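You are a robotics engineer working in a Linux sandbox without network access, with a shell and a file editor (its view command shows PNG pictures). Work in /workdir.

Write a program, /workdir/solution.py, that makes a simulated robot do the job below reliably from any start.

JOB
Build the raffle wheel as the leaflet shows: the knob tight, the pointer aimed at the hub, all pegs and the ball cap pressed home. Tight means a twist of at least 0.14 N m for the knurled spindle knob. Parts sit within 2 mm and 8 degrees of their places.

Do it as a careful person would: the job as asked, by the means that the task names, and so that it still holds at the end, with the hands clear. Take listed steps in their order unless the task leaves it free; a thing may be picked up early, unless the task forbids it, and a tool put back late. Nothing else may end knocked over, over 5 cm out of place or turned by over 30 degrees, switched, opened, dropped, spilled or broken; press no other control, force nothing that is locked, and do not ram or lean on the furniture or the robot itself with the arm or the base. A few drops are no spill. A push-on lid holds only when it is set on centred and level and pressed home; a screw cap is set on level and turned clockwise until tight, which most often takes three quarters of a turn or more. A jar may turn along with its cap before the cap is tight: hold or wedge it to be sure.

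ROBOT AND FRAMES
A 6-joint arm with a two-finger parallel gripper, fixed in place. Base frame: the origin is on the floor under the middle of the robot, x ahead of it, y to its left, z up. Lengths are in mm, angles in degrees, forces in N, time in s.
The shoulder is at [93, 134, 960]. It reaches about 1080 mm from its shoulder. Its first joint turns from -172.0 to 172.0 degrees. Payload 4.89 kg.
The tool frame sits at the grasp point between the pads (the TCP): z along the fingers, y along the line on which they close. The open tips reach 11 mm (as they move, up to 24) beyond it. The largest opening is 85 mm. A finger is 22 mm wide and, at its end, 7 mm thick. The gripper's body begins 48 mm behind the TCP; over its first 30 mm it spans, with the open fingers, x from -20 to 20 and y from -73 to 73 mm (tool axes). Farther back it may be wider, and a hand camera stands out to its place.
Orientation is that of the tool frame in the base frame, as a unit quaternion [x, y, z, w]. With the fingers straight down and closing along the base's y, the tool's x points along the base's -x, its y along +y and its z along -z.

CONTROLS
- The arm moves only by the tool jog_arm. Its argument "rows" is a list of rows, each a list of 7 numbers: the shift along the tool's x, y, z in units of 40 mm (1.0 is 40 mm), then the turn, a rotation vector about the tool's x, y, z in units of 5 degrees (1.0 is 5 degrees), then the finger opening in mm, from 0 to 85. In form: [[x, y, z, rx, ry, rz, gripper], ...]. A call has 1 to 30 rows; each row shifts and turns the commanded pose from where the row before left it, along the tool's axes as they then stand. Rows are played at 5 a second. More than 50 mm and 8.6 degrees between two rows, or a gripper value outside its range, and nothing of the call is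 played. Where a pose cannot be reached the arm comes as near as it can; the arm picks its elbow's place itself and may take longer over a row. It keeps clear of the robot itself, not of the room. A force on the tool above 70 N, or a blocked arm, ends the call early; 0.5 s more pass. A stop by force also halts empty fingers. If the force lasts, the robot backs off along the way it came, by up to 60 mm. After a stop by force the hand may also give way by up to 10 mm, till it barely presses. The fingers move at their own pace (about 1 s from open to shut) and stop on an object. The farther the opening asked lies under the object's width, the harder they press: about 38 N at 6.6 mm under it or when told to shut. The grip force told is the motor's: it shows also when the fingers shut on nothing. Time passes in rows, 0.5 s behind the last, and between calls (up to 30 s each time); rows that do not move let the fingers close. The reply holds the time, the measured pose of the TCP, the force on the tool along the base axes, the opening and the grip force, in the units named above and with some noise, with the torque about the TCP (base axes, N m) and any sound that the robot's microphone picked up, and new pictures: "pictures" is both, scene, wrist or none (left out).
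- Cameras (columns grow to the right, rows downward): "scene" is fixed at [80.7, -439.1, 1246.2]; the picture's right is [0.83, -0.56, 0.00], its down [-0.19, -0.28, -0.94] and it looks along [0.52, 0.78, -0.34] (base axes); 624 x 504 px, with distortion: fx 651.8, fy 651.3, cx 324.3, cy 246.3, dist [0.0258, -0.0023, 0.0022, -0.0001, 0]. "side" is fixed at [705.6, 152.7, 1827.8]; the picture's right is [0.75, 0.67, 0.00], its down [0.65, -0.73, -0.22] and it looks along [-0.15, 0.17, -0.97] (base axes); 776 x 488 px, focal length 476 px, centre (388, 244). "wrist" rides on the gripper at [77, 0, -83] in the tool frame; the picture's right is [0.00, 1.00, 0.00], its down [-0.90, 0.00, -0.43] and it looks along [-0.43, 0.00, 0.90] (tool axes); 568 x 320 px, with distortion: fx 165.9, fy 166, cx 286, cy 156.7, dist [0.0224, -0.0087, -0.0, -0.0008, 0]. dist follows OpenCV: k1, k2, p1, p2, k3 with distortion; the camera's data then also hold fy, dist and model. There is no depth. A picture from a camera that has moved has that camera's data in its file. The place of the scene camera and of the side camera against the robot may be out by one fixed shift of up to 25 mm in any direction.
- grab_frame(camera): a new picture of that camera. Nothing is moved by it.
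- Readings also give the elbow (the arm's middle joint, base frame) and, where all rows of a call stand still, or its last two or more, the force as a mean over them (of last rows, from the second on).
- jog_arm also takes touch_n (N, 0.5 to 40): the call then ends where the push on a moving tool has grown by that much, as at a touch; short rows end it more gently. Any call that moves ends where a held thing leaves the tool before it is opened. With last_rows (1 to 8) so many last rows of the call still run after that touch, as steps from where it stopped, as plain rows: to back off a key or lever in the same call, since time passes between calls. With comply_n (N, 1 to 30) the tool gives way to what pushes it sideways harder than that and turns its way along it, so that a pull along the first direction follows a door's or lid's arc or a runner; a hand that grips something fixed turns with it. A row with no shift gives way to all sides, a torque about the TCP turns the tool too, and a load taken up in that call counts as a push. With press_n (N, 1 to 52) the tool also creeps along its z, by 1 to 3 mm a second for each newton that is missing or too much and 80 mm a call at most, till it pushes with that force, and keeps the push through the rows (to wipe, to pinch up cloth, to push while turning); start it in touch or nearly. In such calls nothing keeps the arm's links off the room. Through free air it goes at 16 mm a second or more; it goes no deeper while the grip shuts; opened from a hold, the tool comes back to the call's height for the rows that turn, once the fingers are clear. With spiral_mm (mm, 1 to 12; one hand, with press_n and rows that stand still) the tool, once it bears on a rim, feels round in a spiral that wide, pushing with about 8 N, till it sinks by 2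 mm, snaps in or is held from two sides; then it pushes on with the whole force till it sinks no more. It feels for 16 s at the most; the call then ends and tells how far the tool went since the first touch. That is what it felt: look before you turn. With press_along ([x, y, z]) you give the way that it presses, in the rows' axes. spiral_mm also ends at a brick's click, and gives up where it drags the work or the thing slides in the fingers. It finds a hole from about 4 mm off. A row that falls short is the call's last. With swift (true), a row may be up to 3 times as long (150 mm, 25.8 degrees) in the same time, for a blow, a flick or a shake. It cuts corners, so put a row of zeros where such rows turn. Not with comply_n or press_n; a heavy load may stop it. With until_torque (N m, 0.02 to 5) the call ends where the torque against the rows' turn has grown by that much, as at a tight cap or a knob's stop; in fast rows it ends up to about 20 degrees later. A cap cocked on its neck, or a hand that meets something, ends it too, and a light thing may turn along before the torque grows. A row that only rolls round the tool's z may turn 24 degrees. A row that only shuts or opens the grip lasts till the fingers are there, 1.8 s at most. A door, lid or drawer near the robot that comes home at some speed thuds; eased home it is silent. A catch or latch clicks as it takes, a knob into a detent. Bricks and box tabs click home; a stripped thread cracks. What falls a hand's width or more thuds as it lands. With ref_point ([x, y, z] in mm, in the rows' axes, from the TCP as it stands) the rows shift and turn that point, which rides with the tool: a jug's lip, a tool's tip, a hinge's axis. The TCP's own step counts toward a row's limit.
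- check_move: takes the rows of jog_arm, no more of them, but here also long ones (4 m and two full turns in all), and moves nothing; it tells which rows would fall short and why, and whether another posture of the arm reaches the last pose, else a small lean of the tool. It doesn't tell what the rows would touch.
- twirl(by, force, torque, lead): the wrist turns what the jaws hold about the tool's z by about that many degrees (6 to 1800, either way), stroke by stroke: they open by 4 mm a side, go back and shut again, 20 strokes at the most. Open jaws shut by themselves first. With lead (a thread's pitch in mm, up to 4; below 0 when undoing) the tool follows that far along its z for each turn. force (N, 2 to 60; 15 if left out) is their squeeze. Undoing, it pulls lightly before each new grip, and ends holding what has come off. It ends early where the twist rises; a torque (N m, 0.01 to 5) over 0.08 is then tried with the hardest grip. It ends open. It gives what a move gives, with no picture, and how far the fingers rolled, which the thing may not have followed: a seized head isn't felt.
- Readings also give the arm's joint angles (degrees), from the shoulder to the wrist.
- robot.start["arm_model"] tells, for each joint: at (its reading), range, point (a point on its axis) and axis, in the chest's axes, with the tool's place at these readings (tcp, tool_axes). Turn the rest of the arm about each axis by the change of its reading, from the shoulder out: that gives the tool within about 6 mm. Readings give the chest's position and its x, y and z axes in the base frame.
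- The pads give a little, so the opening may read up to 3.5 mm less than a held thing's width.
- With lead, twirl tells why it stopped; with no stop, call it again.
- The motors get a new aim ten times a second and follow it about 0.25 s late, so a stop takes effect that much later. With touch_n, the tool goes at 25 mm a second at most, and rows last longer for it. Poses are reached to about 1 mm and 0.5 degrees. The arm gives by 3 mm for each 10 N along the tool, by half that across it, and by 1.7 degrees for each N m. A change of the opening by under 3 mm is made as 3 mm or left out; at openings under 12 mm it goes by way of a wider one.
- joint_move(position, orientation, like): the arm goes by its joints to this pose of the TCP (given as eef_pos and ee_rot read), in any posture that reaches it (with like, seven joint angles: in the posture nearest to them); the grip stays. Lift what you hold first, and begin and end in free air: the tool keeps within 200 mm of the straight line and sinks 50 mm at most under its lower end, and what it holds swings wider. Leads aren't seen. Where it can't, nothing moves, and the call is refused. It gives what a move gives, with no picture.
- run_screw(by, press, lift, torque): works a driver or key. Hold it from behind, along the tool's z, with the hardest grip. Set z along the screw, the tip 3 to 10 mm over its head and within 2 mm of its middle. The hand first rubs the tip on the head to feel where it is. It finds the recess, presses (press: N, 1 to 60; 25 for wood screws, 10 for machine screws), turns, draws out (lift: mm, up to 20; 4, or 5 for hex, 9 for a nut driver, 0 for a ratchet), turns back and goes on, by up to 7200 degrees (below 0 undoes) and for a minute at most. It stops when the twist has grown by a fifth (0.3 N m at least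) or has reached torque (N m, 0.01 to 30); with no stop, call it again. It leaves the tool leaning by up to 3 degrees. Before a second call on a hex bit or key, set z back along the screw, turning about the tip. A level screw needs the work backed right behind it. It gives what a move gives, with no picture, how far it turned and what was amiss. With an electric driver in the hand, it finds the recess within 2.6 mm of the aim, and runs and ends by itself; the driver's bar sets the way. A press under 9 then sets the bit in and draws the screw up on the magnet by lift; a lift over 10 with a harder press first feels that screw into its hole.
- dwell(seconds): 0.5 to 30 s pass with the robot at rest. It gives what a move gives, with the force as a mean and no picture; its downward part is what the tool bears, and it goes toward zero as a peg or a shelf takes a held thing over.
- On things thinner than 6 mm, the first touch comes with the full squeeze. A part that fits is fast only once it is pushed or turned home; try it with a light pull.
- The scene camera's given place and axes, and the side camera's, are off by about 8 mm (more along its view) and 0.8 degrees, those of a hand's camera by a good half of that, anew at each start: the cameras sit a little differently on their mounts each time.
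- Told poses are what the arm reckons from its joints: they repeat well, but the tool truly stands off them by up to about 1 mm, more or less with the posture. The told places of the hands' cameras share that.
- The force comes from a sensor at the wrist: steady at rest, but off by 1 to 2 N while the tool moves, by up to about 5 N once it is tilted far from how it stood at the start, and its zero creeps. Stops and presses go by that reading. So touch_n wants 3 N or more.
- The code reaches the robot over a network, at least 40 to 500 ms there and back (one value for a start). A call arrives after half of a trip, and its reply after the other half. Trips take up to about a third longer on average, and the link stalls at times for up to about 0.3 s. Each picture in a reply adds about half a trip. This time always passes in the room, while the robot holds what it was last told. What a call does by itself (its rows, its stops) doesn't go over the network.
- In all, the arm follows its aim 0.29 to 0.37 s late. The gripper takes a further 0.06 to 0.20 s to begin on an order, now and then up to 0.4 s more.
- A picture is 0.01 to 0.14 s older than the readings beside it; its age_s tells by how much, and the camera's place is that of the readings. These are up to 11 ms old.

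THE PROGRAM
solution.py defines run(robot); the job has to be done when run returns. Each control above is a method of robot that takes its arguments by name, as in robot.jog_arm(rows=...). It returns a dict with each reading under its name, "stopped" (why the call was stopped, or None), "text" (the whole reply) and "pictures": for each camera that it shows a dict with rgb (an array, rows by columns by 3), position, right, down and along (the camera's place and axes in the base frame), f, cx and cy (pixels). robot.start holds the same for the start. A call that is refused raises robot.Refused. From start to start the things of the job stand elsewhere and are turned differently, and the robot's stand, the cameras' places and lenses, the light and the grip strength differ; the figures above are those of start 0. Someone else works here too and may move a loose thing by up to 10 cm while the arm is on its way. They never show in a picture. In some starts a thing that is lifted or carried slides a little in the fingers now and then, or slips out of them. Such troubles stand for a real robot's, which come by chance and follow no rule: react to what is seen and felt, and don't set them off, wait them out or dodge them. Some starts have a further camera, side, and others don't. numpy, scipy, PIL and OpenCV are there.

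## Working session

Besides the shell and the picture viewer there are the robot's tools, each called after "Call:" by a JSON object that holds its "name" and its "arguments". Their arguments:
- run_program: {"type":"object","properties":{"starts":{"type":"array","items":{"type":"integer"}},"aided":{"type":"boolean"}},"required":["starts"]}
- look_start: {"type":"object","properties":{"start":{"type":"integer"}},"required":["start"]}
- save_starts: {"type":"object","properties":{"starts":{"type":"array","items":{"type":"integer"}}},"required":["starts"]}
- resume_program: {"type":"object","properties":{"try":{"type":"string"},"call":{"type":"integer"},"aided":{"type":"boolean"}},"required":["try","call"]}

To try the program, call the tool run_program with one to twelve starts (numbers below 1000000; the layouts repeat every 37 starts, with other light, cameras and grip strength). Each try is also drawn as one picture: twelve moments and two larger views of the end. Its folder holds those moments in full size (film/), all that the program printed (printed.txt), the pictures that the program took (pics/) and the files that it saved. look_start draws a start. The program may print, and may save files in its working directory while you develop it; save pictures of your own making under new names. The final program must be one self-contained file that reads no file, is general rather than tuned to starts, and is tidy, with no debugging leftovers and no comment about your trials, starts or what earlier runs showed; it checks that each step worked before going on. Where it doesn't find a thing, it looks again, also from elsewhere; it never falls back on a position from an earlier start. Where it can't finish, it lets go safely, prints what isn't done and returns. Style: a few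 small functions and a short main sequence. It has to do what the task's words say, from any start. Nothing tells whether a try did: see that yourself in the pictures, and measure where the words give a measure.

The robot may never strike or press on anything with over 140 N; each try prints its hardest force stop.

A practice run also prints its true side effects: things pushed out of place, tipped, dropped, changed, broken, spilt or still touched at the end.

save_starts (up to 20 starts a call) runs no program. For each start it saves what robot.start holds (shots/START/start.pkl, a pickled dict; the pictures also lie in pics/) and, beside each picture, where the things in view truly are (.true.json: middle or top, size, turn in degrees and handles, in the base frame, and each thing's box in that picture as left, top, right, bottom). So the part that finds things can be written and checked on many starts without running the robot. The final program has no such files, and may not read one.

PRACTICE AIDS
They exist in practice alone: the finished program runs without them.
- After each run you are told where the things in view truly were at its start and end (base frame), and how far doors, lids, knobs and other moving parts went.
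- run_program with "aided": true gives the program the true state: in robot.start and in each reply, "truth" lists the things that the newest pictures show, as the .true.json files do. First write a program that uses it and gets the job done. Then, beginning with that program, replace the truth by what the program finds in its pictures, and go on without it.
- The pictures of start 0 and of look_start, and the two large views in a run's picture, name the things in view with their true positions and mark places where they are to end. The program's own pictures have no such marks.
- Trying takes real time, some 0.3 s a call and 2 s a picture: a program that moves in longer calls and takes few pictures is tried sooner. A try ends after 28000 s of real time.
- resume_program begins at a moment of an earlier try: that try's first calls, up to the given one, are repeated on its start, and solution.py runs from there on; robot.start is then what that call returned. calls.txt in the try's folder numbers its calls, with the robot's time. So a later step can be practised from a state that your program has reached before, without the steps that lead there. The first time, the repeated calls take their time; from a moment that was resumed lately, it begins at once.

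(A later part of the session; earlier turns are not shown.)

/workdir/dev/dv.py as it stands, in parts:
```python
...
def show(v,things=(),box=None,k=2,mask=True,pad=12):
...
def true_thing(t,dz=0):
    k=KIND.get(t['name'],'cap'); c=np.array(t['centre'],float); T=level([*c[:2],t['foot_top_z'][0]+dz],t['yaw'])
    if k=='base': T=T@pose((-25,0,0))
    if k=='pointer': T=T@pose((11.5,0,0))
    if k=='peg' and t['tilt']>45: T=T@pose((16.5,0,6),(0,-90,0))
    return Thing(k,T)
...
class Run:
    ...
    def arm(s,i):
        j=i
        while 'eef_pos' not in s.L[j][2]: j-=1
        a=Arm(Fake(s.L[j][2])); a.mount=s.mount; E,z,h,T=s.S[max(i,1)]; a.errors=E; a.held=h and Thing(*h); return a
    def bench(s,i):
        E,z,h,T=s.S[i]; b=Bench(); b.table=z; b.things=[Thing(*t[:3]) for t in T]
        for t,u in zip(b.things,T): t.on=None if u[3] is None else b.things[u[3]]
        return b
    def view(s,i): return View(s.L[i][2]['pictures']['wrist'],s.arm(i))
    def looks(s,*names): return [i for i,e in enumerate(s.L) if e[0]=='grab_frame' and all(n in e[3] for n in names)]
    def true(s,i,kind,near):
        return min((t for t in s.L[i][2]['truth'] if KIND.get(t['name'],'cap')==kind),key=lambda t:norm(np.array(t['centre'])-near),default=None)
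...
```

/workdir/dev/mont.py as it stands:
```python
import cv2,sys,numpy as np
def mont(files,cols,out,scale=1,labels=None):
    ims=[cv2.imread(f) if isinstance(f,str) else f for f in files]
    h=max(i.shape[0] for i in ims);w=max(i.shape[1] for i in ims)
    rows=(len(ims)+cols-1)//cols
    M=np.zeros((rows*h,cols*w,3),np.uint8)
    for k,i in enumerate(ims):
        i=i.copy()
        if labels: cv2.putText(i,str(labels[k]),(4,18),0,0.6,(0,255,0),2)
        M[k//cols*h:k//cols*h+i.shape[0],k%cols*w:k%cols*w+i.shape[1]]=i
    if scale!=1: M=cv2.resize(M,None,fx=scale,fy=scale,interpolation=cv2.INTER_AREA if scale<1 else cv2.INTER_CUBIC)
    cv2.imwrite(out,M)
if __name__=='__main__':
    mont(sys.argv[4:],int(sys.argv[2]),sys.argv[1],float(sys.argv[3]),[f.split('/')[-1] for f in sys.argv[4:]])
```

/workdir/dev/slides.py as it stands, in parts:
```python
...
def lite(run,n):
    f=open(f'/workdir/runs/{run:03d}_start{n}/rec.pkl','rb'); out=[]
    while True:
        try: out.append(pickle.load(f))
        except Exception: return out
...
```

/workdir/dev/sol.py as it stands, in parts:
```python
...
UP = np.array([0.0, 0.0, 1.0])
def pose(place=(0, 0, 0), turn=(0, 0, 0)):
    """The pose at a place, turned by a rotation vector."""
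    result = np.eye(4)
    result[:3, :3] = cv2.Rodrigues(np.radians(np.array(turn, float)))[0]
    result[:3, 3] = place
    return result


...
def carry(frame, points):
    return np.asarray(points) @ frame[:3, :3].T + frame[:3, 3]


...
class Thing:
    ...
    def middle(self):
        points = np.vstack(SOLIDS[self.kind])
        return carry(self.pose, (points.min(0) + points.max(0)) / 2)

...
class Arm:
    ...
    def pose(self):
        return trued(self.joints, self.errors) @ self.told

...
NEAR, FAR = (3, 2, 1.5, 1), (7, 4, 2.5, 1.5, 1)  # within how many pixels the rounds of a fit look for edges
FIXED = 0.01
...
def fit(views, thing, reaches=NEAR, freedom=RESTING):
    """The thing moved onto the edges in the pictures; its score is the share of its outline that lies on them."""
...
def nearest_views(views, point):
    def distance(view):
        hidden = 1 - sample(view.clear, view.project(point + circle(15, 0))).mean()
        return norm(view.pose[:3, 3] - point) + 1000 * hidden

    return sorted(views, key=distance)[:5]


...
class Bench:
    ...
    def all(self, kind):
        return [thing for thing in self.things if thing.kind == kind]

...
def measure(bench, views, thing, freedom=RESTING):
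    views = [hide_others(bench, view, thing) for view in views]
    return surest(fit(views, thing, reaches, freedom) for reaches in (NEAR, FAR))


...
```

```bash
cd /workdir; ls -la runs/035_start33[134]/rec.pkl; grep -n " cal \| try \|SETBACK\|SLID\|peg \[.*cost\|snap" runs/035_start334/dbg.txt | cut -c1-120 | sed -n 1,130p
```

```text
-rw-r--r-- 1 agent agent  36796726 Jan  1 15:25 runs/035_start331/rec.pkl
-rw-r--r-- 1 agent agent  64616751 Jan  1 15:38 runs/035_start333/rec.pkl
-rw-r--r-- 1 agent agent 165887785 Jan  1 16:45 runs/035_start334/rec.pkl
8:[38 59] cal [  3.12  -1.91 -12.19  -0.21  -0.03  -0.01  -0.    -0.04  -0.01  -0.04] 750.98 [0.9, 0.88, 0.91, 0.88, 0.8
37:[94 168]    try 0.07 1.11 True [-0.4  -0.42  1.85] [-0.2, 0.7, -1.6]
50:[116 206]    try -0.06 -0.28 True [-0.04  0.3   1.14] [-1.7, -0.6, 4.6]
65:[138 238]    try 0.5 -0.58 False [0.16 0.26 4.25] [-1.9, -1.1, 5.9]
73:[150 254]    try 0.27 0.46 False [-0.32  0.29  3.85] [-1.6, 0.3, 3.8]
80:[161 269]    try -1.01 -0.8 True [0.3  0.39 3.35] [0.1, 1.1, -1.2]
92:[182 300]    try 0.46 -0.12 True [-0.06  0.32  8.35] [0.5, 0.7, -0.1]
96:[189 474] peg [632.54 427.64 756.98] True cost inf
103:[201 507] peg [897.73 476.1  756.98] True cost inf
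110:[214 542] peg [914.11 394.46 756.98] True cost 124.24
113:[218 549] SETBACK the peg is not where it was
128:[264 630] peg [898.29 476.6  756.98] True cost 126.42
149:[291 673]    press 22 -5.15 1.5 snap
150:[291 673]    try -0.13 -0.41 True [-0.38  0.16 -5.12] [-3.3, 0.1, 9.4]
151:[293 676] peg [733.52 403.45 756.98] True cost 133.18
168:[316 713]    try 0.83 0.16 False [-0.15  0.03  4.02] [-0.5, -0.8, 6.2]
183:[335 735]    press 22 -4.39 -1.1 snap
184:[335 735]    try -0.47 0.39 True [ 0.24 -0.   -4.27] [0.2, -0.6, 5.6]
185:[337 738] peg [938.71 302.99 756.98] True cost inf
192:[349 774] peg [ 54.84 426.95 756.98] True cost 120.82
214:[376 813]    try -0.04 0.48 True [ 0.76  0.32 -5.4 ] [-3.1, 1.2, 14.2]
223:[389 832]    press 48 -5.16 3.3 snap
224:[390 834] peg [542.53 253.51 756.98] True cost 135.18
245:[416 872]    try -0.48 0.08 True [ 0.41  0.51 -5.61] [0.2, -0.9, 11.7]
280:[488 981] SETBACK the peg did not snap home
293:[529 1043] peg [356.32 508.83 806.51] False cost 18.21
310:[553 1084]    try -0.12 0.66 False [ 0.01 -0.1   1.32] [-2.0, 0.2, 7.5]
325:[571 1104]    try -0.36 -0.06 False [0.21 0.4  0.69] [-1.7, -0.4, 9.2]
339:[588 1124]    try 1.44 0.27 False [0.21 0.07 0.73] [-1.8, -0.2, 9.4]
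353:[605 1143]    try 0.76 -0.97 False [ 0.93 -0.11  0.75] [-2.0, 0.0, 10.0]
367:[622 1162]    try -1.27 -0.13 False [0.2  0.05 0.73] [-3.3, 0.5, 8.7]
381:[639 1182]    try -0.82 -1.15 False [0.81 0.17 0.73] [-2.0, -0.6, 9.3]
395:[656 1201]    try 1.01 0.26 False [ 0.8  -0.31  0.9 ] [-1.3, -0.3, 10.0]
409:[673 1220]    try -0.89 1.13 False [ 0.65 -0.19  0.64] [-2.7, -0.4, 9.1]
423:[690 1240]    try 0.97 0.85 False [ 0.55 -0.36  0.55] [-2.3, -0.4, 9.5]
441:[711 1264]    try -2.08 0.34 True [ 1.21 -0.19 -6.33] [-3.5, -1.9, 18.2]
478:[785 1375] SETBACK the peg did not snap home
491:[825 1431] peg [496.12 507.17 807.38] False cost 17.44
509:[850 1473]    try -0.69 0.18 False [0.65 0.17 1.17] [-0.2, 1.9, 9.6]
523:[867 1492]    try -1.55 0.04 False [0.68 0.02 1.4 ] [-1.3, 0.8, 8.3]
538:[885 1513]    try 0.29 -0.33 False [ 0.27 -0.05  1.39] [-0.4, 1.4, 9.1]
552:[902 1532]    try -1.77 1.1 False [0.23 0.13 1.34] [-0.3, 1.1, 8.3]
566:[919 1552]    try -0.87 0.77 False [0.4  0.5  1.19] [-0.4, 1.0, 8.8]
580:[936 1571]    try -3.22 -0.07 False [ 0.85 -0.17  1.23] [-0.4, 1.5, 9.5]
594:[953 1590]    try -1.66 -1.59 False [-0.16  0.35  1.26] [-0.4, 0.2, 8.6]
608:[970 1609]    try -0.17 1.95 False [ 0.52 -0.55  1.27] [-1.2, -0.3, 10.4]
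622:[987 1628]    try -0.51 -1.16 False [ 0.04 -0.54  1.21] [-0.9, 1.3, 8.6]
636:[1004 1648]    try -0.28 1.24 False [0.81 0.74 1.05] [1.7, 1.9, 8.3]
637:[1005 1649] SETBACK the peg did not go home
650:[1048 1722] peg [497.17 505.67 807.76] False cost 19.86
667:[1072 1763]    try -1.32 0.36 False [0.76 0.37 1.41] [0.3, 1.7, 8.1]
681:[1089 1782]    try -0.37 -0.04 False [0.59 0.06 1.4 ] [-1.2, 0.9, 8.3]
695:[1106 1802]    try -2.26 -0.01 False [0.22 0.07 1.52] [-1.5, 0.7, 8.3]
709:[1123 1821]    try 0.14 1.55 False [ 0.64 -0.78  1.69] [-1.2, 0.9, 7.6]
723:[1140 1841]    try -1.82 -0.45 False [1.04 0.11 1.34] [-1.3, 0.4, 8.5]
737:[1157 1860]    try 0.36 -0.04 False [0.18 0.06 1.4 ] [-3.1, -0.7, 8.6]
751:[1174 1879]    try -1.74 1.15 False [0.01 0.3  1.39] [-0.7, 0.7, 8.0]
766:[1192 1900]    try -0.49 -1.18 False [-0.07 -0.32  1.56] [-1.5, 0.5, 8.6]
780:[1209 1919]    try -0.25 1.11 False [ 0.07 -0.33  1.54] [-3.2, -1.1, 9.1]
794:[1226 1938]    try -2.11 0.88 False [ 0.5  -1.21  1.25] [-1.7, 0.2, 8.0]
795:[1227 1940] SETBACK the peg did not go home
836:[1404 2352] peg [671.42 551.23 773.48] False cost 22.95
858:[1433 2391]    try -0.92 -0.04 True [ 0.58  1.   -5.6 ] [0.6, 0.8, 19.4]
897:[1509 2502] SETBACK the peg did not snap home
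937:[1679 2914] peg [423.63 577.51 756.98] True cost inf
944:[1691 2954] peg [536.93 257.35 756.98] True cost 145.19
965:[1719 2997]    press 22 -5.88 0.9 snap
966:[1719 2997]    try -0.43 0.39 True [ 0.83  0.08 -5.78] [0.9, -0.1, 6.6]
967:[1721 3001] peg [671.4  504.65 773.48] False cost 19.47
982:[1743 3031]    try -1.15 0.65 False [0.14 0.11 5.18] [-1.8, 0.9, 8.1]
995:[1759 3049]    try -0.65 0.79 False [-0.62 -0.17  4.03] [-0.4, 0.5, 7.9]
1007:[1774 3066]    try -1.67 0.23 False [-0.4  -0.07  5.02] [0.5, -0.3, 7.9]
1024:[1795 3090]    press 22 -3.69 2.5 snap
1025:[1795 3090]    try -0.29 -0.05 True [-0.47 -0.23 -3.68] [-4.4, -0.2, 8.4]
1026:[1797 3094] peg [717.68 504.51 773.48] False cost 20.91
1045:[1824 3130]    press 22 -4.17 -0.2 snap
1046:[1824 3130]    try -0.37 0.56 True [ 0.03 -0.59 -4.17] [0.3, -0.5, 8.4]
1047:[1826 3134] peg [763.66 504.5  773.48] False cost 23.83
1053:[1837 3152]   SLID
1067:[1853 3170]    press 22 -4.02 1.6 snap
1068:[1853 3170]    try -0.74 0.44 True [ 0.37  0.32 -3.99] [0.7, 0.9, 10.8]
1069:[1855 3174] peg [717.14 550.68 773.48] False cost 28.4
1082:[1875 3204]    try -0.75 -0.77 False [ 0.68  0.93 18.05] [-6.8, -4.7, 36.6]
1093:[1889 3221]    try -0.5 0.23 False [ 1.36  0.82 15.85] [-4.0, -2.7, 34.3]
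1107:[1906 3239]    try -1.77 0.11 False [0.01 0.44 1.83] [-2.3, -0.2, 9.9]
1126:[1929 3266]    press 22 -8.77 6.1 snap
1127:[1929 3266]    try 0.22 0.5 True [ 0.64 -0.44 -8.74] [-0.3, -0.5, 13.7]
1128:[1931 3270] peg [718.01 458.11 773.48] False cost 22.63
1145:[1956 3304]    press 22 -2.48 -1.6 snap
1146:[1956 3304]    try 0.33 0.6 True [ 0.94  0.35 -2.46] [2.1, -0.6, 6.2]
1147:[1958 3308] peg [763.66 550.64 773.48] False cost 33.69
1162:[1980 3340]    try -0.64 0.67 False [0.37 0.26 4.56] [0.6, 1.5, 6.9]
1181:[2002 3365]    try -0.15 0.16 True [-0.1  -0.32 -7.02] [-1.1, -1.4, 19.9]
1216:[2074 3474] SETBACK the peg did not snap home
1232:[2120 3576] peg [560.6  490.77 777.39] True cost 176.01
1250:[2144 3612]    try -0.56 -0.06 False [-0.36  0.94  5.38] [-0.2, 0.3, 7.3]
1265:[2163 3636]    press 22 -3.09 -1.8 snap
1266:[2163 3636]    try 1.06 0.17 True [ 0.62  0.42 -3.  ] [0.2, 0.3, 5.7]
1267:[2165 3640] peg [378.9  353.31 811.31] False cost 21.42
1285:[2191 3674]    press 8 -1.58 6.7 snap
1286:[2191 3674]    try 0.2 0.02 True [ 0.68 -0.17 -1.54] [-0.9, 0.5, 7.2]
1287:[2193 3678] peg [809.64 550.25 773.48] False cost 30.07
1302:[2215 3710]    try -0.73 0.23 False [ 0.11 -0.11  4.13] [0.1, -1.9, 8.9]
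1317:[2234 3732]    press 22 -2.78 -0.9 snap
1318:[2234 3732]    try 0.28 0.53 True [ 0.18 -0.25 -2.82] [-0.4, -1.1, 8.1]
1329:[2254 3765]    try -0.56 -0.19 True [-0.14  0.13  0.12] [0.6, 0.6, 0.8]
1350:[2289 3820]    try -0.56 0.57 True [ 1.    0.17 -0.24] [-0.5, 0.3, 2.7]
1372:[2320 3861]    try 0.09 -0.29 True [ 1.7   0.39 -1.27] [-0.9, -0.3, 19.9]
1383:[2335 3880]    press 48 -2.09 13.3 snap
```

```bash
cd /workdir && sed -n 224,293p runs/035_start334/dbg.txt | cut -c1-150; cat > /tmp/k.py <<'E'
import sys; sys.path.insert(0,'/workdir/dev')
from slides import *
run,n,a,b=map(int,sys.argv[1:5]); L=lite(run,n); last=None
for i in range(a,b):
    r=L[i][2]
    if 'eef_pos' not in r: continue
    T=pose(r['eef_pos'],Rotation.from_quat(r['ee_rot']).as_rotvec(degrees=True)); tip=carry(T,(0,0,24))
    P=[t for t in r.get('truth') or [] if sys.argv[5] in t['name']]
    t=min(P,key=lambda t:norm(np.array(t['centre'])-tip),default=None)
    w=[(t['centre'],t['tilt']) for t in r.get('truth') or [] if 'number' in t['name']]
    print(i,L[i][3][-4:-2],tip.round(1),'lean',round(np.degrees(np.arcsin(T[2,0]))),r['width'],r['force'],r.get('heard',''),t and (t['centre'],t['tilt']),w)
E
python /tmp/k.py 35 334 410 455 peg | cut -c1-190
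```

```text
[390 834] peg [542.53 253.51 756.98] True cost 135.18
[392 840]   refresh peg 0.56 [-4.06  1.85 -0.  ] [ 0.26  0.   -0.  ]
[394 842]   refresh peg 0.58 [-0.35  0.77 -0.16] [-1.4  0.  -0. ]
[396 846]   touched -0.83 -0.16
[396 846]   refresh peg 0.61 [-1.19  1.23 -0.  ] [0.08 0.   0.  ]
[397 848]   grip 11.6 [-2.2, 0.4, 0.5] [ 1.46 -1.47 -1.21]
[399 850]   in hand 0.41 0.34 0.31 [-0.19 -0.   -0.2 ] -0.0
[401 855]   in hand 0.17 0.31 0.97 [0.76 0.   0.39] -0.0
[401 855]   refresh wheel 0.9 [-1.21  1.17 -0.16] [ 0.16  0.06 -0.03]
[404 858]   in hand 0.31 0.35 0.6 [0.48 0.   0.23] -0.0
[404 858]   refresh wheel 0.89 [-0.3  -0.2  -0.03] [ 0.11  0.09 -0.14]
[407 863]    aimed [ 0.31  0.07 10.26]
[408 864]    press 8 7.71 -0.4 
[409 865]    press 8 5.11 -0.3 
[410 866]    press 8 3.11 -0.6 
[411 867]    press 8 1.01 -0.1 
[412 868]    press 8 -0.7 0.4 
[413 869]    press 8 -2.5 1.3 
[414 870]    press 22 -3.4 6.0 
[415 871]    press 22 -3.9 11.1 
[416 872]    press 22 -5.9 11.4 
[416 872]    try -0.48 0.08 True [ 0.41  0.51 -5.61] [0.2, -0.9, 11.7]
[421 882]    press 8 8.09 0.1 
[422 883]    press 8 6.29 1.4 
[423 884]    press 8 4.79 4.2 
[424 885]    press 8 4.69 5.8 
[425 886]    press 8 4.49 7.4 
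[426 887]    press 8 4.29 10.4 
[429 892]   refresh peg 0.88 [0.89 0.03 0.  ] [0. 0. 0.]
[431 895]   refresh peg 0.87 [-0.09  0.08  0.02] [ 0.  0. -0.]
[434 900]   grip 11.6 [-0.4, 0.2, -1.1] [-0.16  0.04  0.16]
[439 908]    press 8 7.27 0.2 
[440 909]    press 8 5.37 0.0 
[441 910]    press 8 4.67 3.8 
[442 911]    press 8 4.47 6.0 
[443 912]    press 8 4.27 8.3 
[446 917]   refresh peg 0.9 [ 0.61 -0.23  0.  ] [ 0.  0. -0.]
[448 920]   refresh peg 0.9 [0.05 0.32 0.03] [0. 0. 0.]
[451 925]   grip 11.6 [-0.3, -0.6, -0.9] [-0.52 -0.19 -0.17]
[456 934]    press 8 8.04 0.2 
[457 935]    press 8 5.64 1.4 
[458 936]    press 8 4.74 4.1 
[459 937]    press 8 4.64 5.2 
[460 938]    press 8 4.44 7.4 
[461 939]    press 8 4.24 9.3 
[464 944]   refresh peg 0.9 [-0.14  0.34  0.  ] [ 0.  0. -0.]
[466 946]   refresh peg 0.89 [ 0.2  -0.28  0.02] [ 0. -0.  0.]
[469 952]   grip 11.6 [-0.8, -1.3, -0.5] [ 0.24 -0.5   0.52]
[474 960]    press 8 7.72 -0.6 
[475 961]    press 8 5.22 0.1 
[476 962]    press 8 4.72 2.8 
[477 963]    press 8 4.52 5.5 
[478 964]    press 8 4.32 8.1 
[481 969]   refresh peg 0.94 [-0.41  0.19  0.  ] [ 0.  0. -0.]
[483 972]   refresh peg 0.9 [-0.01 -0.2   0.02] [ 0.  0. -0.]
[486 978]   grip 12.0 [-0.8, -1.1, -0.3] [ 0.53 -0.33  0.09]
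[488 981] SETBACK the peg did not snap home
[506 1002] base [0.69]
[512 1014] base [0.55 0.55]
[512 1014] ends [1.346069509760648, 0.3250033945741714]
[512 1014] wheel [0.78]
[512 1014] rack [0.74]
[529 1043] standing wheel [0.06 0.1  0.14 0.15 0.15 0.25 0.27 0.3  0.6  0.61 0.72 0.73]
[529 1043] standing wheel [0.07 0.09 0.15 0.15 0.16 0.19 0.22 0.23 0.48 0.56 0.59 0.66]
[529 1043] standing wheel [0.1  0.13 0.14 0.15 0.17 0.17 0.27 0.27 0.36 0.44 0.46 0.5 ]
[529 1043] standing rack [-0.23 -0.17 -0.16 -0.12  0.72  0.76  0.76  0.78  0.79  0.8   0.81  0.82]
[529 1043] pointer 1 [0.81 0.33 0.31]
[529 1043] pillar 1 [0.88 0.23 0.22]
[529 1043] cap 1 [0.87]
[529 1043] peg [356.32 508.83 806.51] False cost 18.21
410 ['press', 'shift'] [352.7 508.7 811.1] lean 45 11.6 [-0.4, 0.0, -1.6]  ([355.0, 508.0, 813.0], 179) [([425.0, 439.0, 797.0], 0)]
411 ['press', 'shift'] [352.7 508.6 809. ] lean 45 11.6 [-0.3, 0.6, -1.1]  ([355.0, 508.0, 811.0], 179) [([425.0, 439.0, 797.0], 0)]
412 ['press', 'shift'] [352.8 508.8 807.3] lean 45 11.6 [-0.4, 0.4, -0.6]  ([355.0, 508.0, 809.0], 179) [([425.0, 439.0, 797.0], 0)]
413 ['press', 'shift'] [352.8 508.5 805.6] lean 45 11.6 [0.5, 0.1, 0.3]  ([355.0, 508.0, 808.0], 179) [([425.0, 439.0, 797.0], 1)]
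414 ['press', 'shift'] [352.5 509.1 804.8] lean 45 11.6 [-0.5, 0.5, 6.3]  ([355.0, 509.0, 807.0], 178) [([425.0, 439.0, 797.0], 2)]
415 ['press', 'shift'] [352.6 509.3 804.3] lean 46 11.6 [1.7, -0.2, 11.4]  ([355.0, 509.0, 807.0], 178) [([425.0, 439.0, 797.0], 2)]
416 ['press', 'shift'] [352.6 509.3 802.3] lean 46 11.6 [0.2, -0.9, 11.7]  ([355.0, 509.0, 807.0], 178) [([425.0, 439.0, 797.0], 2)]
417 ['build_in', 'let_go'] [352.4 509.1 802.7] lean 46 16.4 [-0.6, 0.1, -0.9]  ([355.0, 508.0, 809.0], 180) [([425.0, 439.0, 797.0], 0)]
418 ['let_go', 'shift'] [352.5 508.3 835.1] lean 45 16.4 [-1.0, -0.3, -2.3]  ([355.0, 508.0, 809.0], 180) [([425.0, 439.0, 797.0], 0)]
419 ['press_top', 'travel'] [354.2 508.4 834.6] lean 0 0.0 [-0.7, -0.5, -0.3]  ([355.0, 508.0, 809.0], 180) [([425.0, 439.0, 797.0], 0)]
420 ['press_top', 'travel'] [354.5 508.6 829. ] lean 0 0.0 [-0.1, 1.2, -0.6]  ([355.0, 508.0, 809.0], 180) [([425.0, 439.0, 797.0], 0)]
421 ['press', 'shift'] [354.3 508.8 826.8] lean 0 0.0 [0.1, 0.7, -0.5]  ([355.0, 508.0, 809.0], 180) [([425.0, 439.0, 797.0], 0)]
422 ['press', 'shift'] [354.4 508.6 825. ] lean 0 0.0 [-0.2, 0.8, 0.8]  ([355.0, 508.0, 809.0], 180) [([425.0, 439.0, 797.0], 1)]
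423 ['press', 'shift'] [354.2 508.9 823.5] lean 0 0.0 [-0.8, 1.4, 3.6]  ([355.0, 508.0, 807.0], 180) [([425.0, 439.0, 797.0], 2)]
424 ['press', 'shift'] [354.8 508.4 823.4] lean 0 0.0 [-0.9, 1.6, 5.2]  ([356.0, 508.0, 807.0], 179) [([425.0, 439.0, 797.0], 2)]
425 ['press', 'shift'] [354.7 509.2 823.2] lean 0 0.0 [-1.2, 1.3, 6.8]  ([356.0, 509.0, 807.0], 180) [([425.0, 439.0, 797.0], 2)]
426 ['press', 'shift'] [355.2 509.2 823. ] lean 0 0.0 [-1.7, 1.6, 9.8]  ([356.0, 509.0, 807.0], 180) [([425.0, 439.0, 797.0], 2)]
427 ['press_top', 'shift'] [354.6 508.4 859. ] lean 0 0.0 [0.3, 0.9, -0.8]  ([356.0, 508.0, 809.0], 180) [([425.0, 439.0, 797.0], 0)]
428 ['reach_for', 'travel'] [359.5 507.1 879.2] lean 30 24.0 [0.0, 0.6, -0.3]  ([356.0, 508.0, 809.0], 180) [([425.0, 439.0, 797.0], 0)]
430 ['reach_for', 'travel'] [359.6 507.1 835.3] lean 30 24.0 [-0.6, 0.1, -1.1]  ([356.0, 508.0, 809.0], 180) [([425.0, 439.0, 797.0], 0)]
432 ['lower', 'glide'] [359.7 507.4 814.5] lean 30 24.0 [-0.4, 0.8, -0.9]  ([356.0, 508.0, 809.0], 180) [([425.0, 439.0, 797.0], 0)]
433 ['lower', 'glide'] [359.6 507.3 809.9] lean 30 24.0 [-0.2, 0.2, -1.4]  ([356.0, 508.0, 809.0], 180) [([425.0, 439.0, 797.0], 0)]
434 ['straighten', 'take_hold'] [359.6 507.3 809.9] lean 30 11.6 [-0.4, 0.2, -1.1]  ([356.0, 509.0, 810.0], 180) [([425.0, 439.0, 797.0], 0)]
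435 ['straighten', 'let_go'] [359.6 507.3 809.9] lean 30 16.4 [-0.7, 0.3, -1.2]  ([356.0, 508.0, 809.0], 180) [([425.0, 439.0, 797.0], 0)]
436 ['let_go', 'shift'] [359.6 507.1 848. ] lean 30 16.4 [-0.2, 1.0, -1.5]  ([356.0, 508.0, 809.0], 180) [([425.0, 439.0, 797.0], 0)]
437 ['press_top', 'travel'] [355.7 508.6 835.3] lean 0 0.0 [-1.0, 0.1, -0.3]  ([356.0, 508.0, 809.0], 180) [([425.0, 439.0, 797.0], 0)]
438 ['press_top', 'travel'] [355.4 508.6 828.9] lean 0 0.0 [0.0, 0.3, -0.3]  ([356.0, 508.0, 809.0], 180) [([425.0, 439.0, 797.0], 0)]
439 ['press', 'shift'] [355.2 508.6 826. ] lean 0 0.0 [-0.8, -0.3, -0.1]  ([356.0, 508.0, 809.0], 180) [([425.0, 439.0, 797.0], 0)]
440 ['press', 'shift'] [355.2 508.6 824.1] lean 0 0.0 [-0.9, 0.4, -0.3]  ([356.0, 509.0, 808.0], 180) [([425.0, 439.0, 797.0], 1)]
441 ['press', 'shift'] [355.1 509.  823.4] lean 0 0.0 [-1.3, 0.3, 3.5]  ([356.0, 509.0, 807.0], 180) [([425.0, 439.0, 797.0], 2)]
442 ['press', 'shift'] [355.1 509.7 823.2] lean 0 0.0 [-1.8, 0.5, 5.7]  ([356.0, 509.0, 807.0], 179) [([425.0, 439.0, 797.0], 2)]
443 ['press', 'shift'] [355.1 509.4 823. ] lean 0 0.0 [-1.4, 1.6, 8.0]  ([356.0, 509.0, 807.0], 179) [([425.0, 439.0, 797.0], 2)]
444 ['press_top', 'shift'] [355.  509.2 859.2] lean 0 0.0 [0.2, 0.2, -0.9]  ([356.0, 509.0, 809.0], 180) [([425.0, 439.0, 797.0], 0)]
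445 ['reach_for', 'travel'] [358.9 505.3 879.4] lean 31 24.0 [-0.7, -0.2, -1.3]  ([356.0, 509.0, 809.0], 180) [([425.0, 439.0, 797.0], 0)]
447 ['reach_for', 'travel'] [358.7 505.3 834.7] lean 30 24.0 [-0.2, -0.5, -0.7]  ([356.0, 509.0, 809.0], 180) [([425.0, 439.0, 797.0], 0)]
449 ['lower', 'glide'] [359.5 505.6 814.7] lean 30 24.0 [-0.1, -0.2, -0.4]  ([356.0, 509.0, 809.0], 180) [([425.0, 439.0, 797.0], 0)]
450 ['lower', 'glide'] [358.7 505.2 809.7] lean 30 24.0 [-0.5, -0.8, -0.8]  ([356.0, 509.0, 809.0], 180) [([425.0, 439.0, 797.0], 0)]
451 ['straighten', 'take_hold'] [358.7 505.1 809.6] lean 30 11.6 [-0.3, -0.6, -0.9]  ([356.0, 508.0, 810.0], 179) [([425.0, 439.0, 797.0], 0)]
452 ['straighten', 'let_go'] [358.7 505.1 809.6] lean 30 16.4 [-0.4, -0.7, -0.8]  ([356.0, 508.0, 809.0], 180) [([425.0, 439.0, 797.0], 0)]
453 ['let_go', 'shift'] [358.8 504.8 847.7] lean 30 16.4 [-0.6, -0.6, -1.6]  ([356.0, 508.0, 809.0], 180) [([425.0, 439.0, 797.0], 0)]
454 ['press_top', 'travel'] [355.8 508.7 835.5] lean 0 0.0 [-0.2, 0.0, 0.5]  ([356.0, 508.0, 809.0], 180) [([425.0, 439.0, 797.0], 0)]
```

```bash
cd /workdir && cat > dev/ends.py <<'E'
"ends.py part : lying pegs: score of the believed direction and the opposite one, on the way down and in the hand"
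import sys,re,os; sys.path.insert(0,'/workdir/dev')
from dv import *
sol.dbg=lambda *a:None
FLIP=pose((0,0,42),(180,0,0))
def one(run,n):
    R=Run(run,n); I=R.looks('reach_for')
    for i in I:
        if i+2 not in I or i+3 not in R.S: continue
        b=R.bench(i+3); a=R.arm(i+2); tip=carry(a.pose,(0,0,24))-UP*25
        p=min(b.things,key=lambda t:norm(t.middle-tip))
        if p.kind!='peg' or not p.lying: continue
        t=R.true(i+2,'peg',p.middle); ok='?'
        if t and norm(np.array(t['centre'])-p.middle)<15: ok='ok' if true_thing(t).pose[:3,2]@p.pose[:3,2]>0 else 'WRONG'
        out=[]
        for V in ([R.view(i)],[R.view(i),R.view(i+2)]):
            own=p.pose.copy(); s=[]
            for P in (own,own@FLIP):
                p.pose=P; s.append(measure(b,deepcopy(V),p).score)
            p.pose=own; out.append('%.2f %+.2f'%(s[0],s[0]-s[1]))
        J=[j for j in R.looks('look_past_load') if i<j<i+16][:3]
        for j in J:
            a=R.arm(j)
            if not a.held: continue
            v=R.view(j); v.pose=inv(a.pose)@v.pose
            s=[max(fit([v],Thing('peg',P),r,(1.5,FIXED,1.5,FIXED,FIXED,FIXED)).score for r in (NEAR,FAR)) for P in (a.held.pose,a.held.pose@FLIP)]
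            out.append('h %.2f %+.2f'%(s[0],s[0]-s[1]))
        print(run,n,i,ok,' | '.join(out),flush=True)
L=[(35,n) for n in (334,330,321,332,335,336,337,338,339,340)]
for run,n in L[int(sys.argv[1])::2]: one(run,n)
E
export OMP_NUM_THREADS=1 OPENBLAS_NUM_THREADS=1; (timeout 560 python dev/ends.py 0 > /tmp/p0.txt 2>&1 & timeout 560 python dev/ends.py 1 > /tmp/p1.txt 2>&1; wait); cat /tmp/p0.txt /tmp/p1.txt
```

```text
35 334 191 ok 0.73 +0.21 | 0.74 +0.16
35 334 204 ok 0.96 +0.24 | 0.97 +0.25
35 334 216 ? 0.88 +0.21 | 0.43 +0.10
35 334 266 WRONG 0.87 +0.14 | 0.77 +0.03 | h 0.23 -0.06 | h 0.28 -0.02 | h 0.26 -0.06
35 334 296 ok 0.72 +0.05 | 0.68 +0.04 | h 0.48 -0.00 | h 0.39 +0.01 | h 0.31 -0.14
35 334 339 WRONG 0.61 -0.27 | 0.63 -0.22
35 334 351 WRONG 0.75 +0.00 | 0.67 +0.06 | h 0.42 -0.03 | h 0.43 -0.03 | h 0.32 +0.00
35 334 392 WRONG 0.59 -0.09 | 0.58 -0.08 | h 0.34 -0.08 | h 0.31 -0.07 | h 0.35 -0.04
35 334 1681 WRONG 0.82 +0.04 | 0.75 +0.04
35 334 1694 WRONG 0.67 +0.03 | 0.65 -0.04 | h 0.50 +0.01 | h 0.38 +0.02 | h 0.41 +0.01
35 334 2122 WRONG 0.48 -0.08 | 0.58 -0.02 | h 0.34 +0.17 | h 0.44 +0.33 | h 0.28 +0.18
35 321 206 ok 0.65 +0.19 | 0.58 +0.16 | h 0.23 +0.04 | h 0.31 -0.04 | h 0.26 -0.05
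35 321 264 ok 0.84 +0.20 | 0.85 +0.27
35 321 276 ok 0.79 +0.16 | 0.63 +0.04 | h 0.33 +0.08 | h 0.31 +0.08 | h 0.30 +0.02
35 321 368 WRONG 0.58 +0.14 | 0.50 -0.03 | h 0.23 +0.03 | h 0.33 +0.04 | h 0.29 +0.00
35 321 875 ok 0.63 +0.20 | 0.67 +0.14
35 321 887 WRONG 0.62 +0.14 | 0.52 +0.06 | h 0.35 -0.02 | h 0.41 +0.04 | h 0.31 -0.02
35 335 167 ok 0.91 +0.23 | 0.92 +0.25
35 335 179 ? 0.91 +0.04 | 0.73 -0.02 | h 0.39 +0.03 | h 0.52 +0.01 | h 0.44 -0.02
35 335 225 ok 0.83 +0.04 | 0.73 +0.00 | h 0.44 -0.04 | h 0.55 +0.02 | h 0.50 +0.00
35 335 317 ok 0.87 +0.30 | 0.93 +0.35
35 335 329 ok 0.85 +0.18 | 0.76 +0.04 | h 0.38 +0.07 | h 0.31 +0.08 | h 0.37 -0.00
35 335 359 ok 0.79 +0.08 | 0.67 -0.02 | h 0.41 +0.07 | h 0.37 +0.07 | h 0.29 +0.00
35 335 388 WRONG 0.80 +0.06 | 0.77 +0.05 | h 0.49 +0.09 | h 0.51 +0.04 | h 0.28 -0.10
35 337 225 ok 0.63 +0.00 | 0.63 +0.05 | h 0.35 +0.08 | h 0.24 -0.08 | h 0.29 -0.09
35 337 253 ok 0.85 +0.16 | 0.76 +0.06 | h 0.24 -0.13 | h 0.31 -0.06 | h 0.31 -0.04
35 337 294 ok 0.90 +0.25 | 0.89 +0.21
35 337 306 ok 0.63 -0.01 | 0.68 +0.09 | h 0.43 +0.01 | h 0.53 +0.06 | h 0.45 -0.03
35 337 397 ok 0.84 +0.02 | 0.69 -0.00 | h 0.47 +0.00 | h 0.44 -0.01 | h 0.53 +0.01
35 337 441 ok 0.57 -0.03 | 0.51 -0.02 | h 0.37 +0.07 | h 0.35 +0.12 | h 0.37 +0.07
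35 337 484 ok 0.62 +0.10 | 0.57 -0.01 | h 0.36 +0.05 | h 0.30 +0.06 | h 0.30 +0.06
35 339 225 ok 0.79 +0.12 | 0.74 +0.12 | h 0.32 +0.14 | h 0.24 +0.02 | h 0.43 +0.15
35 339 253 ok 0.85 +0.09 | 0.66 +0.07 | h 0.48 +0.05 | h 0.42 -0.08 | h 0.28 -0.02
35 339 282 ok 0.77 +0.12 | 0.71 +0.07 | h 0.31 -0.01 | h 0.46 +0.00 | h 0.47 +0.02
35 339 311 ? 0.91 +0.30 | 0.82 +0.21
35 339 323 ? 0.65 +0.09 | 0.67 +0.14 | h 0.43 +0.02 | h 0.30 +0.00 | h 0.29 +0.00
35 330 182 ok 0.87 +0.29 | 0.87 +0.29 | h 0.46 +0.33 | h 0.42 +0.29 | h 0.41 +0.26
35 330 647 WRONG 0.96 +0.07 | 0.75 +0.01 | h 0.37 +0.08 | h 0.51 +0.09 | h 0.57 +0.11
35 330 675 ok 0.82 +0.16 | 0.76 +0.06 | h 0.37 +0.08 | h 0.34 +0.15 | h 0.40 +0.06
35 330 783 ok 0.91 +0.23 | 0.86 +0.24
35 330 795 ok 0.90 +0.19 | 0.81 +0.22
35 330 807 WRONG 0.74 +0.10 | 0.73 +0.04 | h 0.50 +0.03 | h 0.41 -0.03 | h 0.44 -0.01
35 330 836 WRONG 0.79 +0.13 | 0.77 +0.14 | h 0.37 +0.12 | h 0.40 +0.08 | h 0.28 -0.06
35 332 190 ok 0.76 +0.04 | 0.61 -0.01 | h 0.41 +0.21 | h 0.36 +0.16 | h 0.36 +0.08
35 332 219 ok 0.92 +0.21 | 0.83 +0.13 | h 0.34 +0.02 | h 0.40 +0.09 | h 0.30 +0.01
35 332 264 ok 0.71 +0.19 | 0.70 +0.14 | h 0.34 -0.06 | h 0.39 -0.03 | h 0.39 -0.00
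35 336 220 ok 0.87 +0.25 | 0.85 +0.26
35 336 232 ok 0.88 +0.29 | 0.91 +0.31
35 336 244 ok 0.69 +0.15 | 0.63 +0.08 | h 0.26 +0.08 | h 0.33 +0.07 | h 0.31 +0.04
35 336 273 ok 0.68 +0.05 | 0.73 +0.07 | h 0.30 +0.06 | h 0.29 +0.07 | h 0.23 +0.01
35 336 302 WRONG 0.70 +0.09 | 0.72 +0.03 | h 0.49 +0.00 | h 0.44 -0.05 | h 0.35 +0.04
35 338 177 ? 0.69 +0.01 | 0.76 -0.00 | h 0.44 +0.06 | h 0.51 +0.02 | h 0.46 +0.00
35 338 241 ok 0.78 +0.02 | 0.70 -0.01 | h 0.36 +0.00 | h 0.52 +0.04 | h 0.42 -0.01
35 338 270 ok 0.77 +0.14 | 0.66 +0.03 | h 0.24 +0.02 | h 0.30 +0.04 | h 0.24 -0.08
35 340 226 ok 0.82 +0.13 | 0.70 -0.03 | h 0.29 +0.13 | h 0.36 +0.09 | h 0.31 +0.04
35 340 255 ok 0.79 +0.17 | 0.79 +0.16
35 340 267 ok 0.71 +0.10 | 0.75 +0.21
35 340 280 ok 0.67 +0.12 | 0.74 +0.15 | h 0.50 +0.18 | h 0.30 +0.09 | h 0.30 +0.12
35 340 309 ok 0.86 +0.29 | 0.83 +0.28
35 340 321 ok 0.69 +0.07 | 0.68 +0.03 | h 0.39 +0.04 | h 0.35 +0.11 | h 0.42 +0.13
35 340 350 ok 0.78 -0.07 | 0.61 -0.08 | h 0.49 -0.02 | h 0.30 -0.03 | h 0.35 +0.04
35 340 378 ok 0.54 -0.01 | 0.51 +0.01 | h 0.52 +0.03 | h 0.33 +0.07 | h 0.40 +0.04
```

```bash
cd /workdir && grep -c "did not snap" runs/0[23]*/printed.txt | grep -v ":0"; grep -n " try \|SETBACK\|SLID\|peg \[.*cost\|snap" runs/035_start330/dbg.txt | grep -B4 -A16 "did not snap" | cut -c1-120; cat > /tmp/p.py <<'E'
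import sys; sys.path.insert(0,'/workdir/dev')
from dv import *
sol.dbg=lambda *a:None
FLIP=pose((0,0,42),(180,0,0)); ims=[]
for n,a,b_ in ((334,219,266),(334,0,80),(330,0,80),(321,0,80),(337,0,80),(340,0,80)):
    R=Run(35,n); I=[i for i in R.looks('survey') if a<i<b_]; V=[R.view(i) for i in I]; b=R.bench(b_+12)
    for p in b.all('peg'):
        if p.lying:
            near=nearest_views(V,p.middle); f=fit(near,Thing('peg',p.pose@FLIP),(5,*NEAR)); g=fit(near,p,(5,*NEAR))
            print(n,a,p.middle.round(),round(p.score,2),'%.2f %+.2f'%(g.score,g.score-f.score),[round(norm(v.pose[:3,3]-p.middle)) for v in near])
            if a and abs(p.middle[0]-542)<10: ims+=[show(v,[g],box='a',k=220,pad=8) for v in near]+[show(v,[f],box='a',k=220,pad=8) for v in near]
mont(ims,5,'/tmp/a.png',1)
E
python /tmp/p.py
```

```text
runs/020_start158/printed.txt:1
runs/021_start214/printed.txt:2
runs/024_start234/printed.txt:2
runs/035_start330/printed.txt:1
runs/035_start334/printed.txt:4
107:[203 479]    try 0.07 -0.55 False [1.03 0.19 3.16] [-2.8, -0.9, 10.1]
119:[218 495]    try -0.26 0.77 False [0.72 0.36 4.88] [-1.5, -0.6, 9.7]
131:[233 511]    try 1.4 0.14 False [ 0.98 -0.12  3.33] [-2.6, -1.7, 9.6]
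149:[254 534]    try -0.7 0.14 True [ 0.7  -0.11 -5.07] [-2.5, -3.1, 25.7]
229:[371 682] SETBACK the peg did not snap home
243:[411 734] peg [356.11 395.41 805.39] False cost 19.56
258:[433 779]    try -0.1 -0.2 False [0.15 0.67 4.28] [-1.9, -0.8, 9.6]
270:[448 795]    try 0.89 0.32 False [1.06 0.65 4.11] [-2.0, -0.9, 9.2]
283:[464 812]    try -1.37 0.08 False [-0.11  0.56  3.26] [-3.9, 1.0, 9.7]
296:[480 829]    try -0.51 0.87 False [0.1  0.51 3.97] [-2.6, 0.1, 11.4]
309:[496 847]    try 0.24 -0.46 False [0.4  1.17 4.08] [-2.3, -0.4, 11.6]
322:[512 864]    try 2.24 -0.8 False [ 0.86 -0.36  4.27] [-2.5, -0.5, 11.5]
334:[527 880]    try -0.83 -1.2 False [0.61 0.35 4.  ] [-2.7, -0.9, 9.2]
346:[542 896]    try 0.6 1.64 False [0.75 0.83 4.7 ] [-2.2, -0.7, 9.1]
358:[557 912]    try 1.33 -2.0 False [ 0.99 -0.05  4.71] [-2.0, -0.7, 11.4]
370:[572 929]    try 2.14 -0.08 False [0.75 0.3  4.24] [-2.2, -1.3, 11.3]
371:[573 930] SETBACK the peg did not go home
391:[645 1101] peg [338.78 402.32 800.79] True cost 129.41
397:[656 1123]   SLID
410:[671 1139]    press 22 -2.3 1.0 snap
411:[671 1139]    try 0.3 0.48 True [ 0.4   0.45 -2.24] [-0.5, -0.9, 12.6]
334 219 [734. 403. 757.] 0.81 0.81 +0.21 [248, 278, 305, 482, 494]
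334 219 [939. 303. 757.] 0.77 0.76 +0.04 [568, 587, 276, 340, 383]
334 219 [ 55. 427. 757.] 0.77 0.69 +0.19 [192, 240, 241, 427, 442]
334 0 [633. 428. 757.] 0.68 0.68 +0.17 [246, 277, 309, 312, 323]
334 0 [898. 476. 757.] 0.65 0.65 +0.18 [249, 277, 360, 481, 526]
334 0 [914. 394. 757.] 0.63 0.64 +0.06 [262, 361, 466, 576, 600]
334 0 [734. 403. 757.] 0.62 0.63 +0.19 [258, 260, 350, 369, 477]
330 0 [668. 421. 757.] 0.75 0.73 +0.22 [235, 244, 245, 246, 316]
330 0 [763. 467. 757.] 0.68 0.67 +0.18 [170, 185, 205, 229, 257]
330 0 [740. 432. 757.] 0.67 0.59 +0.13 [198, 221, 226, 281, 361]
330 0 [819. 529. 757.] 0.67 0.78 +0.17 [183, 197, 199, 227, 256]
321 0 [562. 391. 756.] 0.69 0.66 +0.18 [232, 283, 308, 317, 335]
321 0 [628. 413. 756.] 0.66 0.61 +0.14 [247, 255, 274, 280, 304]
337 0 [574. 426. 757.] 0.68 0.68 +0.19 [194, 195, 211, 235, 262]
337 0 [802. 402. 757.] 0.67 0.65 +0.15 [230, 283, 298, 376, 541]
337 0 [594. 374. 757.] 0.66 0.65 +0.14 [230, 299, 318, 371, 381]
337 0 [548. 317. 757.] 0.65 0.67 +0.13 [249, 274, 282, 341, 382]
337 0 [863. 514. 757.] 0.64 0.64 +0.08 [240, 622, 625, 361, 265]
337 0 [547. 493. 757.] 0.75 0.69 +0.18 [176, 177, 229, 235, 259]
340 0 [834. 481. 756.] 0.7 0.73 +0.18 [232, 262, 309, 311, 339]
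340 0 [777. 391. 756.] 0.65 0.61 +0.17 [229, 273, 313, 390, 305]
340 0 [589. 544. 756.] 0.8 0.79 +0.21 [175, 177, 226, 230, 275]
340 0 [612. 413. 756.] 0.66 0.58 +0.07 [210, 234, 229, 276, 280]
340 0 [587. 455. 756.] 0.66 0.62 +0.13 [193, 202, 221, 237, 252]Traceback (most recent call last):
  File "/tmp/p.py", line 12, in <module>
    mont(ims,5,'/tmp/a.png',1)
    ~~~~^^^^^^^^^^^^^^^^^^^^^^
  File "/workdir/dev/mont.py", line 4, in mont
    h=max(i.shape[0] for i in ims);w=max(i.shape[1] for i in ims)
ValueError: max() iterable argument is empty
```

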